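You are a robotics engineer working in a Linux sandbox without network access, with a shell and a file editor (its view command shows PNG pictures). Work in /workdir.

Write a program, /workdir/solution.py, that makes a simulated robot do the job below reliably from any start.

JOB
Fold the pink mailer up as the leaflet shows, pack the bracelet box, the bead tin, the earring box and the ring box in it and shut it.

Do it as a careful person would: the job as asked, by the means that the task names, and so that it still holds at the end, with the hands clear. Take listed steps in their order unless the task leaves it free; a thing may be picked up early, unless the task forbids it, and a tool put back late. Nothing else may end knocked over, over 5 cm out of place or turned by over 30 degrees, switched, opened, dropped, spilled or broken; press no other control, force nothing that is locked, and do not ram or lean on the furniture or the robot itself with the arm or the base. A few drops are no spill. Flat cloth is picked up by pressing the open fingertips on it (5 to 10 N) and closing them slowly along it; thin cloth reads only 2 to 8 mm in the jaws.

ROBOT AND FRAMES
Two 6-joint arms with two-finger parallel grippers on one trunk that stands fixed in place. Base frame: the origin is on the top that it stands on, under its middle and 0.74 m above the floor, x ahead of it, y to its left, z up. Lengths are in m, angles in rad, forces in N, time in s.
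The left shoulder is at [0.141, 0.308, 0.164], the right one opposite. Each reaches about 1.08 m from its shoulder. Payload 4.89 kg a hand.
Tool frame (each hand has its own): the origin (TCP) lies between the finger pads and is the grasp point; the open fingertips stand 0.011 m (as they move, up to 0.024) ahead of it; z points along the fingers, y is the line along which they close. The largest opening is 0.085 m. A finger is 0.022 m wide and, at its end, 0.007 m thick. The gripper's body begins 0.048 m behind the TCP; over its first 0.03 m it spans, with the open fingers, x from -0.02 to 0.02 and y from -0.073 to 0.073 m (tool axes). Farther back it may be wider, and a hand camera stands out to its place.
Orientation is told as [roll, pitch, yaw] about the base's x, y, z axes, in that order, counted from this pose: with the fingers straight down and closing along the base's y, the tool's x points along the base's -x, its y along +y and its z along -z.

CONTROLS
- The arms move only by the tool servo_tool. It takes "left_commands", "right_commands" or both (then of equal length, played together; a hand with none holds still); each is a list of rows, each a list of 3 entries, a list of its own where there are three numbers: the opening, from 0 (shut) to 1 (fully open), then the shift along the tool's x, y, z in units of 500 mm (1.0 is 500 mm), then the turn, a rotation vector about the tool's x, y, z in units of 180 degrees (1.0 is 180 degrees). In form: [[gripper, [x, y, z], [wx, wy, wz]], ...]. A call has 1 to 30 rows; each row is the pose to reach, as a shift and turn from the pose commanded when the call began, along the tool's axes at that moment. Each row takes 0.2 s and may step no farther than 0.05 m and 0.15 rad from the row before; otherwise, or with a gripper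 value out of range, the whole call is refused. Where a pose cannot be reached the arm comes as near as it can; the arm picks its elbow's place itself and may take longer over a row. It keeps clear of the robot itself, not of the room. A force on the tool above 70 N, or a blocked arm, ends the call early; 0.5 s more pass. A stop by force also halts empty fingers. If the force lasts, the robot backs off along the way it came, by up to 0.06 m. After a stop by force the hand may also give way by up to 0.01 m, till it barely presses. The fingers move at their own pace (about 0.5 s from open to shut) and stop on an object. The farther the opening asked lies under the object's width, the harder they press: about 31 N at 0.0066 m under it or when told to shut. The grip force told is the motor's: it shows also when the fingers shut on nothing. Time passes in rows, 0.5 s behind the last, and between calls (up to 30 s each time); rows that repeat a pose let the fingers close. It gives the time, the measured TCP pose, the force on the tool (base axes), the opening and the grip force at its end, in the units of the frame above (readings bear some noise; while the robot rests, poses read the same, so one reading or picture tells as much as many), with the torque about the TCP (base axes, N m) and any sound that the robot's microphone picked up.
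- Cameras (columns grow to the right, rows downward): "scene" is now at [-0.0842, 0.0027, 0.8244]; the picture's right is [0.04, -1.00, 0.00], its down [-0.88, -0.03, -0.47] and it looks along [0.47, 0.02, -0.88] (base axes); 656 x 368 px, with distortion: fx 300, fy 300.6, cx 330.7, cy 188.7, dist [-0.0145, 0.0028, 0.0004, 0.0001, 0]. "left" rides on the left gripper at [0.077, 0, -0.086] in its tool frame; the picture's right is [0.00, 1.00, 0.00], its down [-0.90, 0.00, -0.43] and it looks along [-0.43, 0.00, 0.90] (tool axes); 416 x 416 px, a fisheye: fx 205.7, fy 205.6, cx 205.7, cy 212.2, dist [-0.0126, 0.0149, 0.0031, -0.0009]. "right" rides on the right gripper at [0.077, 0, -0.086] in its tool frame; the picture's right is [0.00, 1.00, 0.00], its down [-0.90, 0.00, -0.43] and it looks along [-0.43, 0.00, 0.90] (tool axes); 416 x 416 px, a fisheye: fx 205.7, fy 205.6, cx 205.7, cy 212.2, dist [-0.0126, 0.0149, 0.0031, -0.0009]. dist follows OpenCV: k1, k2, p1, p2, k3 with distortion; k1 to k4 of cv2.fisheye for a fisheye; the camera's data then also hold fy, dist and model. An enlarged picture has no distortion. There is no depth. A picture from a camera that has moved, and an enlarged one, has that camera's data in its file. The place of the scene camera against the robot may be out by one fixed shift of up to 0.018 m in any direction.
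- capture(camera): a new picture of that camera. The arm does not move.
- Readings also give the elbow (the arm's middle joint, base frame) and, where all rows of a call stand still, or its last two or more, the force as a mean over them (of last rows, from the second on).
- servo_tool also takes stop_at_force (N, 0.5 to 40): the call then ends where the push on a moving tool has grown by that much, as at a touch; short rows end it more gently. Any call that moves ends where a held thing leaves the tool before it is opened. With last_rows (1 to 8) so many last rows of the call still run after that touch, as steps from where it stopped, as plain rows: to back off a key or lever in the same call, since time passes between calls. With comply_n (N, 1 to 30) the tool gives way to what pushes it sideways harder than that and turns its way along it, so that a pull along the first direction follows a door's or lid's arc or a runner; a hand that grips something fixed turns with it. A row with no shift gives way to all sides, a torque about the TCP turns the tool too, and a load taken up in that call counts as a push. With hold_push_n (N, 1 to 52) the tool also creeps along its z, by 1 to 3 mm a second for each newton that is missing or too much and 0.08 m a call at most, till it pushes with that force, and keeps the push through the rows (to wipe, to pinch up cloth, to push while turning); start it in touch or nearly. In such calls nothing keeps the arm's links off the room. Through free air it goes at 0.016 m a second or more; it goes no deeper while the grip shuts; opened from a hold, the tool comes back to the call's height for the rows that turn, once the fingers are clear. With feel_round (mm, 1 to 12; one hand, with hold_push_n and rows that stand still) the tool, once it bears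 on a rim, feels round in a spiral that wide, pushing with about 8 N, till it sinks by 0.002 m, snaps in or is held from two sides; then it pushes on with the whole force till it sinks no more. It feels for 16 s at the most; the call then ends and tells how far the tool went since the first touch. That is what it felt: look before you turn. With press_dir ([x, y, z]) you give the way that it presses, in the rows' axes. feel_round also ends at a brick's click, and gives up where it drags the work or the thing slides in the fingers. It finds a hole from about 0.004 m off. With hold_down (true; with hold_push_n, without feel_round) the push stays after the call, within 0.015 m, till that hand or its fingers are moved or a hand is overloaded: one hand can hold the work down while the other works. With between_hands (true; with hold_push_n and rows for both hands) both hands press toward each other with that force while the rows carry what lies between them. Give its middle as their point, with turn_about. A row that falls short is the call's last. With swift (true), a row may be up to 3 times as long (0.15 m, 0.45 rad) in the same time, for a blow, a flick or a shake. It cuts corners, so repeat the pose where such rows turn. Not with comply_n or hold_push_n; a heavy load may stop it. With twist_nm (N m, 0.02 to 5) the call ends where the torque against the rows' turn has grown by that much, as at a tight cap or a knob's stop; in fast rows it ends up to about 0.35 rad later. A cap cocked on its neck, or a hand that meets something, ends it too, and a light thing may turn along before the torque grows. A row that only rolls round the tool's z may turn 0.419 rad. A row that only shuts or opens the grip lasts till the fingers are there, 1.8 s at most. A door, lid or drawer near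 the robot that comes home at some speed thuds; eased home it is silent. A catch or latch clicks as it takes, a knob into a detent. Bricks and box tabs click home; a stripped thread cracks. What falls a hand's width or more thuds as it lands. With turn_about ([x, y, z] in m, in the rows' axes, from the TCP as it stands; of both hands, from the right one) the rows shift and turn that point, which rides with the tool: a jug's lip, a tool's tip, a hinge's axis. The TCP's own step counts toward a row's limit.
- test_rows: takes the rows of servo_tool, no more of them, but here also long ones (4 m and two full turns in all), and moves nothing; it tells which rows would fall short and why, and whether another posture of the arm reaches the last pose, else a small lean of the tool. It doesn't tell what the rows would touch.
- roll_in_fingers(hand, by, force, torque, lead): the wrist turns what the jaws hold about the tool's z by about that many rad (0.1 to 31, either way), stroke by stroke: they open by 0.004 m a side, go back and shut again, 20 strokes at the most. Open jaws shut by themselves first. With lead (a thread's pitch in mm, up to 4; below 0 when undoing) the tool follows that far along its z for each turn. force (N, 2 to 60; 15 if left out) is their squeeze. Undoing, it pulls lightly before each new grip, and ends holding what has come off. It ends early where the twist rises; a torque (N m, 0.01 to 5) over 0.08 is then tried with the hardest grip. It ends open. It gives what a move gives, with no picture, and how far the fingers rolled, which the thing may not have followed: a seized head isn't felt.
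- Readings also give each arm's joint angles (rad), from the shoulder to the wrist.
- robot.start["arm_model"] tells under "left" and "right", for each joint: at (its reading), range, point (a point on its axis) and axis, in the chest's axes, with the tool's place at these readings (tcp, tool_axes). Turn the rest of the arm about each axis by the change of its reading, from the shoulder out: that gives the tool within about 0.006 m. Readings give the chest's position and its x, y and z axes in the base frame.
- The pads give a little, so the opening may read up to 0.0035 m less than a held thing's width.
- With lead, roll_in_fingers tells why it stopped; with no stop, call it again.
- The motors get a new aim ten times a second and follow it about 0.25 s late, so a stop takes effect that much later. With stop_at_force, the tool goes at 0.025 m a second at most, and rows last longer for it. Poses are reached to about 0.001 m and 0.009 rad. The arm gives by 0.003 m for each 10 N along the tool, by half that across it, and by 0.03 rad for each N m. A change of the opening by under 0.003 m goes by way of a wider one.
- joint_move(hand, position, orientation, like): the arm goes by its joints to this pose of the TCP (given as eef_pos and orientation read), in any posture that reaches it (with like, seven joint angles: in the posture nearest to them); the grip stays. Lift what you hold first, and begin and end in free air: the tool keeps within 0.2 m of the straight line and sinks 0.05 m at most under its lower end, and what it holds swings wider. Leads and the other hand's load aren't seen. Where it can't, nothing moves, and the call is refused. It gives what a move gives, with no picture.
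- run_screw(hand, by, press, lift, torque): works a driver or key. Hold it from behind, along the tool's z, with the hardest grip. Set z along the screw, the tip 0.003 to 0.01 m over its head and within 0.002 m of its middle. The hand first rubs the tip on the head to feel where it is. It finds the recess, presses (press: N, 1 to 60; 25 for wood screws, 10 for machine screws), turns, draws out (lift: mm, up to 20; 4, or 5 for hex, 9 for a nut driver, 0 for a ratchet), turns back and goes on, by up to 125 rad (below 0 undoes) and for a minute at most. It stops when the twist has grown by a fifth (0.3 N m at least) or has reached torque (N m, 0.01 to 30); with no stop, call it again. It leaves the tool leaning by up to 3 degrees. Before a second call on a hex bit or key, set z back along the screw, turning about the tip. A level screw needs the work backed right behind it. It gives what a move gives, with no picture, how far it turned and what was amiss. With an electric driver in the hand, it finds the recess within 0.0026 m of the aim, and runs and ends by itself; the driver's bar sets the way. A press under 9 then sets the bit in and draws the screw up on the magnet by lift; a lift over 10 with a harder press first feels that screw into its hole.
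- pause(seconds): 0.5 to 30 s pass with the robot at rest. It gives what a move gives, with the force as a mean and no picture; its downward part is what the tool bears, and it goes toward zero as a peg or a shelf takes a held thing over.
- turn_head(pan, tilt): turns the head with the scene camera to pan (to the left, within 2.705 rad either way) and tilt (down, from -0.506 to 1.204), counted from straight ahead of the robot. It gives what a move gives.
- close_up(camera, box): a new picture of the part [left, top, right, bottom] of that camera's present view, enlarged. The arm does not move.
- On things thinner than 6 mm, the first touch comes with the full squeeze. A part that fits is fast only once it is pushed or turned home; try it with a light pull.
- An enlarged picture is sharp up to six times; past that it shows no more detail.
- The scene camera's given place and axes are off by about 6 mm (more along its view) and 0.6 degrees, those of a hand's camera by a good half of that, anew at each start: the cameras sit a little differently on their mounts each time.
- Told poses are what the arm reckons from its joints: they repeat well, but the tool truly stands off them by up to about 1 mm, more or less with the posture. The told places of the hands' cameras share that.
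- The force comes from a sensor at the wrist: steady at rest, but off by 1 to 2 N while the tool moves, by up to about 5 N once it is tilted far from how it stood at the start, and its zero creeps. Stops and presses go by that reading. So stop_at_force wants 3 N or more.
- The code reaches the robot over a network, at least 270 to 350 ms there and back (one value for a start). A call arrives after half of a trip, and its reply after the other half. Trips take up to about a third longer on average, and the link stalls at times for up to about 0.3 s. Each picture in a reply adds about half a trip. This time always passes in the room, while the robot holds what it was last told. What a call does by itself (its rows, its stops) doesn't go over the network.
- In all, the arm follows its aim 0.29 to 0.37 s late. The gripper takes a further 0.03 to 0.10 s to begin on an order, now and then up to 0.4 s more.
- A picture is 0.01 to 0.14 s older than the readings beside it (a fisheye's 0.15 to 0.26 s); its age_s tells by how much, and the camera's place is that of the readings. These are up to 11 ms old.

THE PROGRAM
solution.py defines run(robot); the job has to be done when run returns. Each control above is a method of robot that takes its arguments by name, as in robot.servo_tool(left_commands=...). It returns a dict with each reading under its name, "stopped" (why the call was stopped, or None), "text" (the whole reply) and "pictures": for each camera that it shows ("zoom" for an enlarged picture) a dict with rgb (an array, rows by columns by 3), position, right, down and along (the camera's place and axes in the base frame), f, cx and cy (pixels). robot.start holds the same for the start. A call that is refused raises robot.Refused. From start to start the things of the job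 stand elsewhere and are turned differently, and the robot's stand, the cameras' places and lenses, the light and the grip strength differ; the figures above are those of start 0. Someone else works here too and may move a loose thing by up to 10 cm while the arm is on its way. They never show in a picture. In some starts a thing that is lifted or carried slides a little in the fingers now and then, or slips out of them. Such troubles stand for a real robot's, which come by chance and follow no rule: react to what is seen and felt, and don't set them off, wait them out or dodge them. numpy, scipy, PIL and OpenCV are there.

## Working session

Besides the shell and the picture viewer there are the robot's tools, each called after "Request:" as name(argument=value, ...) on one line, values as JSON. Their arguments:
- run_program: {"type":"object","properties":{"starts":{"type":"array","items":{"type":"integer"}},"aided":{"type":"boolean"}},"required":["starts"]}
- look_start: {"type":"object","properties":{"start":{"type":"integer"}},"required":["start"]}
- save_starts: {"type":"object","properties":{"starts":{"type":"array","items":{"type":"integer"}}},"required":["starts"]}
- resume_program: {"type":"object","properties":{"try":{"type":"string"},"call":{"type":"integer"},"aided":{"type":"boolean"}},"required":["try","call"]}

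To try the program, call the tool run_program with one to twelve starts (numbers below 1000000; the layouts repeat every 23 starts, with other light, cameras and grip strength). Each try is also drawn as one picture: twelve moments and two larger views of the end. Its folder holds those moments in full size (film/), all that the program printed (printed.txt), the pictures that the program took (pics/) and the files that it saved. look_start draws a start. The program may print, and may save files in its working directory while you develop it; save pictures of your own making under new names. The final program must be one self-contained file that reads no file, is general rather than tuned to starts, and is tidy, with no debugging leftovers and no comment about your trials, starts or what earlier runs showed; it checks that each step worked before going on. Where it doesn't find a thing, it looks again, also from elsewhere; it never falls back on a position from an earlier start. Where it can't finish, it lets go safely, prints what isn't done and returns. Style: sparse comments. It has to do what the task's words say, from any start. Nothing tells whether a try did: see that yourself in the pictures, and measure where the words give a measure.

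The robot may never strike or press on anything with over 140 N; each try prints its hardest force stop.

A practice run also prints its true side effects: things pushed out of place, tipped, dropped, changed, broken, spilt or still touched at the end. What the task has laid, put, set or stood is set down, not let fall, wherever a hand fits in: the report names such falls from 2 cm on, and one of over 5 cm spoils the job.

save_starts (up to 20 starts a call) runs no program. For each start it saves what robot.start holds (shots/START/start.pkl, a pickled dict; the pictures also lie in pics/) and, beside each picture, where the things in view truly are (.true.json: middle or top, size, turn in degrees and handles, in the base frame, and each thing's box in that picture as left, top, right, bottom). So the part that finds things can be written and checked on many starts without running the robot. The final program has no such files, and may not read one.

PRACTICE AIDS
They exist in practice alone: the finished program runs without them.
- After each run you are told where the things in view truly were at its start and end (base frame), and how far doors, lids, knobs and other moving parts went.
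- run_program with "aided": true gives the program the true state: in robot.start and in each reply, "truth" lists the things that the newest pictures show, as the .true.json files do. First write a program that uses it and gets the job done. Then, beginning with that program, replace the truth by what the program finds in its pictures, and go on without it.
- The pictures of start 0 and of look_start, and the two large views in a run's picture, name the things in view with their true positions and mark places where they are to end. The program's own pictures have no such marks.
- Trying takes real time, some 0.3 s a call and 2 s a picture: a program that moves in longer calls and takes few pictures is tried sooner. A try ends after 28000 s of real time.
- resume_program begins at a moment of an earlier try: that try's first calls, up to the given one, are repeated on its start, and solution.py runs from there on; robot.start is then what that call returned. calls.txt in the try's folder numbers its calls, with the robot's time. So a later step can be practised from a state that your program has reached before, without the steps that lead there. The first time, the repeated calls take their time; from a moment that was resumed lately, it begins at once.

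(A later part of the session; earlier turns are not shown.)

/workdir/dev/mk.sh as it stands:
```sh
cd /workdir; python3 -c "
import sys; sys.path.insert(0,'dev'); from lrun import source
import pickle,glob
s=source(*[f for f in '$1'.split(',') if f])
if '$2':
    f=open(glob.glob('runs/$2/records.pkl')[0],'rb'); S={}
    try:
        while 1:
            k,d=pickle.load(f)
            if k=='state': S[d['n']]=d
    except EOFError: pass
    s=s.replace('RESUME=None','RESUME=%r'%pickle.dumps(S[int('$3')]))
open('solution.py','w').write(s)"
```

```bash
cd /workdir; cat dev/x.py; cat src/h_job.py
```

```text
# ---- practice harness
import time, pickle, sys, traceback, os, copy
LOG=open('log.txt','w')
def log(*a): print(*a,file=LOG,flush=True)
np.set_printoptions(precision=1,suppress=True,linewidth=200)
RESUME=None
GUARD=False
NAMES={'front wall':'front','back wall':'back','lid':'lid','tuck flap':'tuck'}
for _n,_s in (('right',1),('left',-1)):
    for _a,_b in (('front ear','front ear'),('back ear','back ear'),('lid wing','wing'),('outer wall','outer'),('wall top','top'),('inner wall','inner')): NAMES[_n+' '+_a]=(_b,_s)
def short(n): return n[0] if isinstance(n,str) else 'rl'[n[1]<0]+''.join(w[0] for w in n[0].split())
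def shown(shape): return ' '.join('%s=%.0f'%(short(n),v) for n,v in shape.items())
def record(kind,**data):
    with open('records.pkl','ab') as f: pickle.dump((kind,data),f)
_print=print
def print(*a,**k):
    if 'file' in k: _print(*a,**k)
    else: _print(*a); _print('PRINT',*a,file=LOG,flush=True)
FITS=[]
_Fit=Fit
class Fit(_Fit):
    def __init__(s,views,name,*a):
        _Fit.__init__(s,views,name,*a)
        if name=='mailer': FITS[:]=FITS[-3:]+[s]
class Bot(Job):
    hook=None
    def __init__(s,robot):
        s.n=0; s.T={}; s.angles={}; s.said={}; s.seen={}; s.t0=time.time(); s.c0=time.process_time(); s.texts=[]; s.moved=HANDS; s.last={}; s.age={}; s.touched=0
        Job.__init__(s,robot); s.note(robot.start)
        if RESUME:
            st=pickle.loads(RESUME)
            for k in KEPT: setattr(s,k,st[k])
            s.aim={h:Pose(*v) for h,v in st['aim'].items()}
            for t,(at,packed) in zip(s.things,st['things']): t.at,t.packed=at,packed
            s.planner=Planner(st['clutter'].astype(float),s.table,s.things); s.note(robot.start)
    @property
    def mounts(s): return {n:c.mount for n,c in s.cameras.items()}
    @mounts.setter
    def mounts(s,m):
        for n,c in s.cameras.items(): c.mount=m[n]
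    @property
    def gains(s): return {n:c.gain for n,c in s.cameras.items()}
    @gains.setter
    def gains(s,m):
        for n,c in s.cameras.items(): c.gain=m[n]
    def keep(s):
        st={k:copy.deepcopy(getattr(s,k)) for k in KEPT}
        record('state',**st,aim={h:(p.tip,p.R,p.opening) for h,p in s.aim.items()},things=[(t.at,t.packed) for t in s.things],clutter=s.planner.clutter.astype(np.float16))
    def call(s,c,**kw):
        try: r=Job.call(s,c,**kw)
        except s.robot.Refused as e: log('REFUSED',c,e); s.n+=1; raise
        for h in HANDS:
            if h+'_joint angles' in r and np.abs(np.degrees(np.delete(r[h+'_joint angles'],2))-joints(h,[s.measured_aim(h)])[0]).max()>10: log('POSTURE',h,np.degrees(r[h+'_joint angles']))
        s.n+=1; s.note(r); s.texts.append(r['text'] if c not in('capture','close_up') else ''); return r
    def note(s,r):
        s.seen={t['name']:t for t in r.get('truth',[])}; s.T.update(s.seen)
        for n,t in s.seen.items():
            if 'now' in t and n[12:] in NAMES: s.angles[NAMES[n[12:]]]=t['now']; s.age[NAMES[n[12:]]]=s.n
            if 'centre' in t and not n.startswith('pink mailer '):
                c=np.array(t['centre'])*1e3
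                if n in s.last and np.linalg.norm(c-s.last[n])>8 and n!='pink mailer': log('    TRUTH moved',n,s.last[n],'->',c,t.get('yaw'),t.get('tilt'))
                if n not in s.last or np.linalg.norm(c-s.last[n])>8: s.last[n]=c
    def true(s,name='pink mailer'): m=s.T[name]; return np.array([m['centre'][0]*1000,m['centre'][1]*1000,m['yaw']])
    def off(s):
        if 'pink mailer' not in s.T or s.place is None: return np.zeros(4)
        return np.append(to_local(np.array(s.T['pink mailer']['centre'])*1000,s.place),wrap(s.true()[2]-s.place[2]))
    def stamp(s): return '%d t%.0f/%.0f/%.0f'%(s.n,s.reply['clock'],time.time()-s.t0,time.process_time()-s.c0)
    def play(s,paths,**kw):
        f=sys._getframe(1)
        while f.f_code.co_name in('move','play'): f=f.f_back
        s.moved=list(paths)
        try: return Job.play(s,paths,**kw)
        finally:
            s.show(f.f_code.co_name)
            if f.f_code.co_name!='travel': s.touched=s.n
    @property
    def fresh(s): return {n:v for n,v in s.angles.items() if s.age.get(n,-1)>=s.touched}
    def show(s,tag=''):
        place=s.place if s.place is not None else np.zeros(3); off=''
        if 'pink mailer' in s.T: off='[%.0f %.0f %.0f %.0f]%s'%(*s.off(),s.T['pink mailer'].get('tilt') or '')
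        ch={n:v for n,v in s.angles.items() if abs(v-s.said.get(n,0))>1.5}; s.said.update(ch)
        odd=[l for l in dict.fromkeys('\n'.join(s.texts).split('\n')) if l and not l.startswith(('clock','left_','right_','chest','head','left joints','right joints','stops so'))]; s.texts=[]
        log(' ',s.stamp(),tag,off,shown(ch),
            '|',*['%s%s F%s w%.0f'%(h[0],np.round(s.pose(h).seen_from(place).tip,1),np.round(s.force(h)@rz(place[2]),1),s.pose(h).opening) for h in s.moved])
        for l in odd: log('    >',l[:190])
        if s.hook: s.hook(tag)
    def view(s,camera,around=None):
        v=Job.view(s,camera,around); v.n=s.n
        record('view',n=s.n,camera=camera,zoom=around is not None,picture={k:x for k,x in v.picture.items() if k!='rgb'},mounts=s.mounts,gains=s.gains,
               aim={h:(p.tip,p.R,p.opening) for h,p in s.aim.items()},truth=copy.deepcopy(s.T),seen=list(s.seen),angles=dict(s.angles),clock=s.reply['clock'],
               screens=s.screens(),clutter=None if s.planner is None else s.planner.points.astype(np.float16),by=sys._getframe(1).f_code.co_name,place=s.place,shape=dict(s.shape))
        return v
    def map_table(s):
        try: Job.map_table(s)
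        except Failed as e:
            log('VISION BAD map',e)
            if not GUARD or not s.T: raise
        bad=False
        for name,key,sym in (('order tray','tray',180),('mailer leaflet','leaflet',360)):
            got=getattr(s,key)
            if name not in s.T: log('  map',key,got); continue
            d=np.full(3,999.) if got is None else got-s.true(name); d[2]=wrap(d[2],sym); log('  map',key,got,'error',d)
            if np.abs(d*(1,1,3)).max()>25:
                log('VISION BAD',key)
                if GUARD: setattr(s,key,s.true(name)); bad=True
        if bad: s.planner=Planner(np.vstack([to_base(TRAY_POINTS,s.tray),to_base(BOARD,s.leaflet),find_heaps(s.scene,s.table)]),s.table,s.things)
    def judged(s,tag,prior,task=None):
        f=FITS and max(FITS[-(3 if task and task.after and tag=='locate' else 1):],key=lambda f:f.merit)
        wrong={n:s.shape.get(n,0)-v for n,v in s.fresh.items() if abs(s.shape.get(n,0)-v)>5}
        log(tag.upper(),s.stamp(),'place',s.place,'error',s.off()[[0,1,3]],'views',[(v.camera.name[0],v.n) for v in s.views],
            *(('met',f.met.round(),'missed',f.missed.round(),'doubt',f.doubt[:3]) if f else ()),'| wrong',shown(wrong),'| true',shown({n:v for n,v in s.fresh.items() if abs(v)>3}))
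        record('fit',tag=tag,n=s.n,views=[v.n for v in s.views],prior=prior,task=task and (task.name,task.after),place=s.place,shape=dict(s.shape),truth=copy.deepcopy(s.T),angles=dict(s.angles),fresh=s.fresh)
    def calibrate(s):
        prior=(s.place,dict(s.shape))
        try: Job.calibrate(s)
        finally: s.judged('calibrate',prior); log('  mounts',s.mounts)
    def confirm(s,hands):
        prior=(s.place,dict(s.shape)); ok=Job.confirm(s,hands); s.judged('confirm',prior)
        if not ok: log('  confirm: NO')
        if GUARD and s.T:
            if not ok and np.abs(s.off()[[0,1,3]]).max()<6: log('VISION BAD confirm'); ok=True
            if ok: s.guard()
        return ok
    def guard(s,task=None):
        if np.abs(s.off()[[0,1,3]]*(1,1,1.5)).max()>3.5: log('VISION BAD place'); s.place=s.true()
        for n,v in s.fresh.items():
            if abs(s.shape.get(n,0)-v)>15 and not locked(s.shape,side_of(n)): log('VISION BAD angle',n); s.shape[n]=v
    def locate(s,task=None):
        prior=(s.place,dict(s.shape))
        try: Job.locate(s,task)
        except Failed as e:
            log('VISION BAD locate',e)
            if not (GUARD and s.T): raise
        finally: s.judged('locate',prior,task)
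        if GUARD and s.T: s.guard(task)
        s.keep()
    def spot(s,thing,view,near):
        ok=Job.spot(s,thing,view,near)
        if thing.name in s.T:
            d=np.full(4,999.) if not ok else thing.at-true_thing(s.T,thing); d[2]=0 if thing.round else wrap(d[2],thing.symmetry); log('  spot',view.camera.name,view.n,thing.name,thing.at,'error',d)
            if np.abs(d).max()>6:
                log('VISION BAD thing')
                if GUARD: thing.at=true_thing(s.T,thing); s.planner.update(); ok=True
        else: log('  spot',view.camera.name,view.n,thing.name,thing.at)
        return ok
    def choose(s,step):
        room,t,c=r=Job.choose(s,step)
        log('CHOOSE',s.stamp(),t.name,'room %.0f'%room,c and ((c[0],c[2]) if isinstance(t,Packing) else (c[0],t.ways.index(c[1]),t.holds.index(c[2]),type(c[2]).__name__)))
        return r
    def carry(s,hand,grip,path):
        log('CARRY',s.stamp(),hand,GRIPS.index(grip),len(path),path[0],'->',path[-1],'gaps post/pedestal',s.fine(path)); return Job.carry(s,hand,grip,path)
    def fine(s,path):
        P=np.vstack([np.linspace(a,b,8) for a,b in zip(path,path[1:])]); c=surface({**s.shape,'front':90}); c=np.vstack([dense(o,5) for o in outlines({**s.shape,'front':90}).values()]); c=spread(c[(c[:,2]>6)&(c[:,2]<62)],P)
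        return np.array([np.hypot(c[...,0],c[...,1]).min()-56,np.hypot(np.maximum(np.abs(c[...,0]-60)-35,0),np.abs(c[...,1])-408).min()-80])
    def shove(s,hand,way,goal):
        log('SHOVE',s.stamp(),hand,s.place,'->',goal); return Job.shove(s,hand,way,goal)
    def begin(s):
        if RESUME: s.scene=s.view('scene'); s.views=[]; s.locate()
        else: Job.begin(s); s.keep()
    def do(s,h,poses,step=40,**kw): return s.move(h,[p.placed(s.place) for p in poses],step,**kw)
    def here(s,h): return s.aim[h].seen_from(s.place)
KEPT=('n','T','angles','shape','place','mounts','gains','table','tray','leaflet')
def script(b):
    b.work(); print('The mailer is folded, packed and shut.')
def run(robot,hook=None):
    b=Bot(robot); b.hook=hook
    try: script(b)
    except (Failed,robot.Refused) as e: print('FAILED',e)
    except Exception: print(traceback.format_exc())
    log('END',b.stamp())
    with contextlib.suppress(Failed,robot.Refused):
        if b.planner: b.back_off(); b.park_both()


# The job.

SETTING_TIME = 9
TRIES = 5


class Job(Eyes):
    def __init__(self, robot):
        super().__init__(robot)
        self.task, self.busy = None, []

    def hold_down(self, hand, hold):
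        pose = hold.pose.placed(self.place)
        self.move(hand, [pose.back(7)])
        self.move(hand, [pose.back(-1)], 5)
        self.call('servo_tool', hold_push_n=hold.push, hold_down=True, **{hand + '_commands': 5 * [[pose.opening / 85, [0] * 3, [0] * 3]]})
        self.aim[hand] = self.pose(hand).opened(pose.opening)
        if np.linalg.norm(self.aim[hand].tip - pose.tip) > 7:
            raise Failed('the %s hand finds nothing to hold down' % hand)

    def brace(self, hand, hold):
        wall = min(self.shape['back'], 88)
        self.move(hand, [hold.at(wall, 4).placed(self.place)], 25)
        poses = [hold.at(wall + u * (92 - wall), -1 - 3 * u * u) for u in np.linspace(0, 1, 5)]
        self.move(hand, [p.placed(self.place) for p in poses], 3)

    def grip(self, hand, pose, what, width, step):
        self.move(hand, 3 * [pose], step)
        if not -2.5 < self.pose(hand).opening - width < 3.3:
            raise Failed('the %s hand missed the %s' % (hand, what))

    def take_wall(self, hand, grip):
        astride = grip.pose.opened(34).shifted(y=-40 * cos(self.shape['front'])).placed(self.place)
        self.move(hand, [astride.back(45), astride], 25)
        self.grip(hand, grip.pose.placed(self.place), 'front wall', CARD + 1.3, 10)

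    def take_lid(self, hand, hold):
        lid = lid_angle(self.shape)
        self.move(hand, [hold.at(lid).opened(64).back(6).placed(self.place)], 25)
        self.grip(hand, hold.at(lid).placed(self.place), 'lid', CARD + 1.3, 10)
        self.move(hand, [hold.at(a).placed(self.place) for a in np.linspace(lid, HELD_LID, 6)], 10)

    def let_go(self, hand, hold):
        if isinstance(hold, (Press, Rest)):
            pose = hold.pose.placed(self.place)
            self.move(hand, [pose.back(5), hold.poses[1].placed(self.place)])
        elif isinstance(hold, Brace):
            self.move(hand, [self.aim[hand].back(8), self.aim[hand].back(60)])
        elif isinstance(hold, Clamp):
            self.move(hand, 2 * [self.aim[hand].opened(64)], 25)
            self.move(hand, [self.aim[hand].back(85)], 25)
        else:
            self.move(hand, 2 * [self.aim[hand].opened(30)], 30)
            self.move(hand, [self.aim[hand].back(70)], 30)

    def feel_table(self, hand):
        """Presses on the flat card under the fingers. Returns how much higher the table is than the arm reckons."""
        touch = touching(*self.aim[hand].tip[:2], 0, self.aim[hand].R, self.aim[hand].opening)
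        self.move(hand, 2 * [touch.shifted(z=-1)], 10)
        return self.pose(hand).tip[2] - touch.tip[2] - CARD + 0.2

    def feel_edge(self, hand, touch):
        """How far a flat flap's edge lies from where the pose touch expects it."""
        out = (touch.tip - self.aim[hand].tip) * (1, 1, 0)
        out /= np.linalg.norm(out)
        low = self.feel_table(hand) + 0.3
        for start in (4, 10):
            outside = touch.shifted(*((1.2 + start) * out))
            self.move(hand, [self.aim[hand].at(6), outside.at(6), outside.at(4), outside.at(4)], 20)
            free = self.force(hand)
            self.move(hand, 2 * [outside.at(low)])
            z = low - np.clip(self.pose(hand).tip[2] - low - 0.2, 0, 1.2)
            if z < low - 0.2:
                self.move(hand, 2 * [outside.at(z)])
            if self.pose(hand).tip[2] < low + 0.8:
                break
        for d in np.arange(start - 1, -8, -1):
            z += 0.25 * (self.force(hand)[2] - free[2] > 1)
            self.move(hand, [touch.shifted(*((1.2 + d) * out)).at(z)])
            force = self.force(hand) - free
            push = force @ out - max(force[2], 0)
            if push > np.interp(d, (1, 3), (1.6, 2.6)):
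                return (d + push / 4) * out + z * Z
        raise Failed('felt no edge')

    def follow(self, hand, strokes, repeats=2, clicks=0):
        """Plays the strokes. Returns how many clicks were heard. A crease is set where its stroke ends or is stopped."""
        offset = np.zeros(3)
        for i, stroke in enumerate(strokes):
            if stroke.kind == 'edge':
                offset = self.feel_edge(hand, stroke.poses[0])
            elif stroke.kind == 'table':
                offset = (self.feel_table(hand) + 0.1) * Z
                self.move(hand, [self.aim[hand].shifted(z=7), stroke.poses[0].shifted(z=6)], 20)
            with contextlib.suppress(Stopped if stroke.kind == 'set' else ()):
                clicks += self.move(hand, [p.shifted(*offset) for p in stroke.poses], stroke.step).count('click')
            if stroke.kind == 'set':
                self.call('pause', seconds=SETTING_TIME)
            elif stroke.kind == 'locked' and clicks < 2 and repeats:
                self.move(hand, [self.aim[hand].at(45)], 15)
                return self.follow(hand, strokes[i - 3:], repeats - 1, clicks)
        return clicks

    def perform(self, task, hand, way, hold):
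        helper, self.task = OTHER[hand], task
        held, above = (p.placed(self.place) for p in hold.poses)
        first = way.poses[0].placed(self.place)
        self.reach(helper, above, [held])
        if not self.travel(hand, first, self.obstacles()):
            self.reach(hand, first)
            if not self.travel(helper, above, self.obstacles()):
                raise Failed('no free way for both arms')
        if not self.confirm(HANDS):
            raise Moved('the mailer has moved')
        self.busy = HANDS
        if isinstance(hold, (Press, Rest)):
            self.hold_down(helper, hold)
        elif isinstance(hold, Brace):
            self.brace(helper, hold)
        elif isinstance(hold, Clamp):
            self.take_lid(helper, hold)
        else:
            self.take_wall(helper, hold)
        if self.follow(hand, way.placed(self.place).strokes) and task.crease not in CREASES:
            self.shape.update(task.after)
        self.let_go(helper, hold)
        self.busy = []

    def carry(self, hand, grip, path):
        """Slides the mailer along the path by its front wall."""
        along = [grip.pose.placed(place) for place in path]
        self.reach(hand, along[0].opened(34).back(70), along, path)
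        if not self.confirm([hand]):
            raise Moved('the mailer has moved')
        self.busy = [hand]
        self.take_wall(hand, grip)
        self.move(hand, [p.shifted(z=3) for p in [self.aim[hand]] + along[1:]] + along[-1:], 30, 6)
        self.place = path[-1]
        self.let_go(hand, grip)
        self.busy = []
        self.locate()

    def shove(self, hand, way, goal):
        """Pushes the flat mailer sideways."""
        self.reach(hand, way.poses[0].placed(self.place), way.placed(self.place).poses)
        if not self.confirm([hand]):
            raise Moved('the mailer has moved')
        self.busy = [hand]
        self.follow(hand, way.placed(self.place).strokes)
        self.place, self.busy = goal, []
        self.locate()

    def set_down(self, hand, thing, pose, spare):
        """Lowers the held thing till it bears and lets it go. False if that is too far above the pose."""
        self.move(hand, [pose.at(LIFTED), pose.at(85)], 25)
        for force in (4, 10):
            self.move(hand, [pose.shifted(z=-3)], 5, stop_at_force=force)
            if self.aim[hand].tip[2] < pose.tip[2] + spare:
                self.move(hand, 3 * [self.aim[hand].opened(thing.size[0] + 8)], 20)
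                self.load = None
                self.move(hand, [self.aim[hand].back(16), self.aim[hand].back(30).at(LIFTED)], 25)
                return True
        self.move(hand, [pose.at(LIFTED)], 25)
        return False

    def pack(self, thing, hand, pick, pitch):
        put, seen = thing.put(pitch), thing.at
        self.reach(hand, pick.at(LIFTED), [pick, put.placed(self.place), put.placed(self.place).at(LIFTED)])
        if not self.spot(thing, self.view(hand), seen[None]):
            raise Failed('the %s is no longer to be seen' % thing.name)
        if np.abs(thing.at - seen)[:2].max() > 15 or not thing.round and abs(wrap(thing.at[2] - seen[2], thing.symmetry)) > 20:
            raise Failed('the %s has moved' % thing.name)
        pick = max(thing.picks(pitch), key=lambda p: np.sum(p.R * pick.R))
        self.busy = [hand]
        self.move(hand, [pick.at(70), pick.shifted(z=thing.size[2])])
        self.move(hand, [pick], 10, stop_at_force=8)
        thing.at = None
        self.planner.update()
        if self.aim[hand].tip[2] > pick.tip[2] + 4:
            raise Failed('the fingers do not get round the ' + thing.name)
        pick = pick.opened(put.opening)
        self.grip(hand, pick, thing.name, thing.size[0] - 1.5, 20)
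        self.load = hand, thing, pick
        self.move(hand, [pick.at(LIFTED)], 25)
        self.busy = []
        self.reach(hand, put.placed(self.place).at(LIFTED))
        if self.pose(hand).opening < thing.size[0] - 5:
            self.load = None
            raise Failed('the %s slipped from the fingers' % thing.name)
        if not self.confirm([hand]):
            raise Moved('the mailer has moved')
        thing.packed = self.set_down(hand, thing, put.placed(self.place), 58 - thing.spot[2] - thing.size[2])
        if not thing.packed:
            raise Failed('the %s does not go in' % thing.name)

    def leave_in_box(self, thing):
        """A thing that has slipped into the box stays where no fingers fit round it. The others go beside and on it."""
        x, y, _ = to_local([*thing.at[:2], 0], self.place)
        if x * thing.spot[0] < 0 and not any(other.packed for other in self.things):
            for other in self.things:
                other.spot[0], other.tilt = -other.spot[0], -other.tilt
        thing.spot[:2], thing.at, thing.packed = (x, y), None, True
        self.planner.update()

    def back_off(self):
        """Frees the hands from whatever they were at. A held thing goes back where it came from."""
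        if self.load:
            hand, thing, pick = self.load
            self.reach(hand, pick.at(LIFTED))
            self.set_down(hand, thing, pick, 60)
        for hand in self.busy:
            self.aim[hand] = self.pose(hand)
            if self.reply[hand + '_grasp_force'] > 5 and self.aim[hand].opening > 0.5:
                self.move(hand, 2 * [self.aim[hand].opened(min(self.aim[hand].opening + 20, 85))], 20)
            self.move(hand, [self.aim[hand].back(np.clip(100 - self.aim[hand].tip[2], 20, 80))], 15)
        self.busy = []

    def make_room(self, steps):
        """Moves the mailer. Where no shove gives room, the front wall is raised half way to serve as a handle."""
        self.planner.handicap.clear()
        if self.shape.get('front', 0) < 45:
            handle = front_task(self.shape, HANDLE_OVER)
            whole, half = (self.planner.shove(task, self.shape, self.place) for task in (steps[0][0], handle))
            direct = whole[0] > min(0, half[0] - 6)
            if shove := (whole if direct else half)[1]:
                self.shove(*shove)
            if direct:
                return
            self.attempt(*self.choose([handle]))
            self.locate(handle)
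            self.task = None
        if self.shape.get('front', 0) >= 45:
            for leg in self.planner.new_place(open_steps(self.shape, self.things), self.shape, self.place) or ():
                self.carry(*leg)

    def choose(self, step):
        """The first task of the step that has room where the mailer lies, else the one with most: (room, task, choice)."""
        options = []
        for task in step:
            room, choice = self.planner.rate(task, self.shape, self.place[None])
            options.append((room[0], task, choice[0]))
            if room[0] >= 2:
                break
        return max(options, key=lambda option: option[0])

    def attempt(self, room, task, choice):
        if room < -15:
            raise Failed('no room for the ' + task.name)
        self.planner.tried(task, choice)
        if isinstance(task, Packing):
            self.pack(task.thing, *choice)
        else:
            self.perform(task, *choice)

    def advance(self, steps):
        """Has one go at the next task."""
        self.find_things()
        room, task, choice = self.choose(steps[0])
        if isinstance(task, Packing) and self.in_box(task.thing.at) and room < -8:
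            return self.leave_in_box(task.thing)
        for enough in (2, -3):
            if room < enough:
                self.make_room(steps)
                steps = open_steps(self.shape, self.things)
                room, task, choice = self.choose(steps[0])
        self.attempt(room, task, choice)

    def begin(self):
        self.call('turn_head', pan=0, tilt=1.2)
        self.play({hand: in_steps([self.aim[hand], self.aim[hand].at(380)], 40) for hand in HANDS})
        self.survey([{}])
        self.calibrate()

    def persist(self, action, *arguments):
        for left in (2, 1, 0):
            try:
                return action(*arguments)
            except (Failed, self.robot.Refused) as trouble:
                if not left:
                    raise
                print('Once more:', trouble)

    def work(self):
        self.persist(self.begin)
        tries = collections.Counter()
        while steps := open_steps(self.shape, self.things):
            name, self.task = ', '.join(task.name for task in steps[0]), None
            tries[name] += 1
            if tries[name] > TRIES:
                raise Failed('the %s would not go' % name)
            try:
                self.advance(steps)
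            except (Failed, self.robot.Refused) as trouble:
                print('Trying again:', trouble)
                self.persist(self.back_off)
                if isinstance(trouble, Moved):
                    self.task = None
                    self.persist(self.survey, [self.shape])
            self.persist(self.locate, self.task)


def run(robot):
    job = Job(robot)
    try:
        job.work()
        print('The mailer is folded, packed and shut.')
    except (Failed, robot.Refused) as trouble:
        print('Stopped: %s. Not done: %s.' % (trouble, ', '.join(t.name for step in open_steps(job.shape, job.things) for t in step)))
    with contextlib.suppress(Failed, robot.Refused):
        job.back_off()
        job.park_both()
```

```bash
cd /workdir; bash dev/mk.sh ""; grep -c . solution.py; grep -n "^RESUME\|^GUARD" solution.py | cut -c1-80; df -h /workdir | tail -1
```

```text
1790
1993:RESUME=None
1994:GUARD=False
/dev/vda        252G  9.2G   72G  12% /
```

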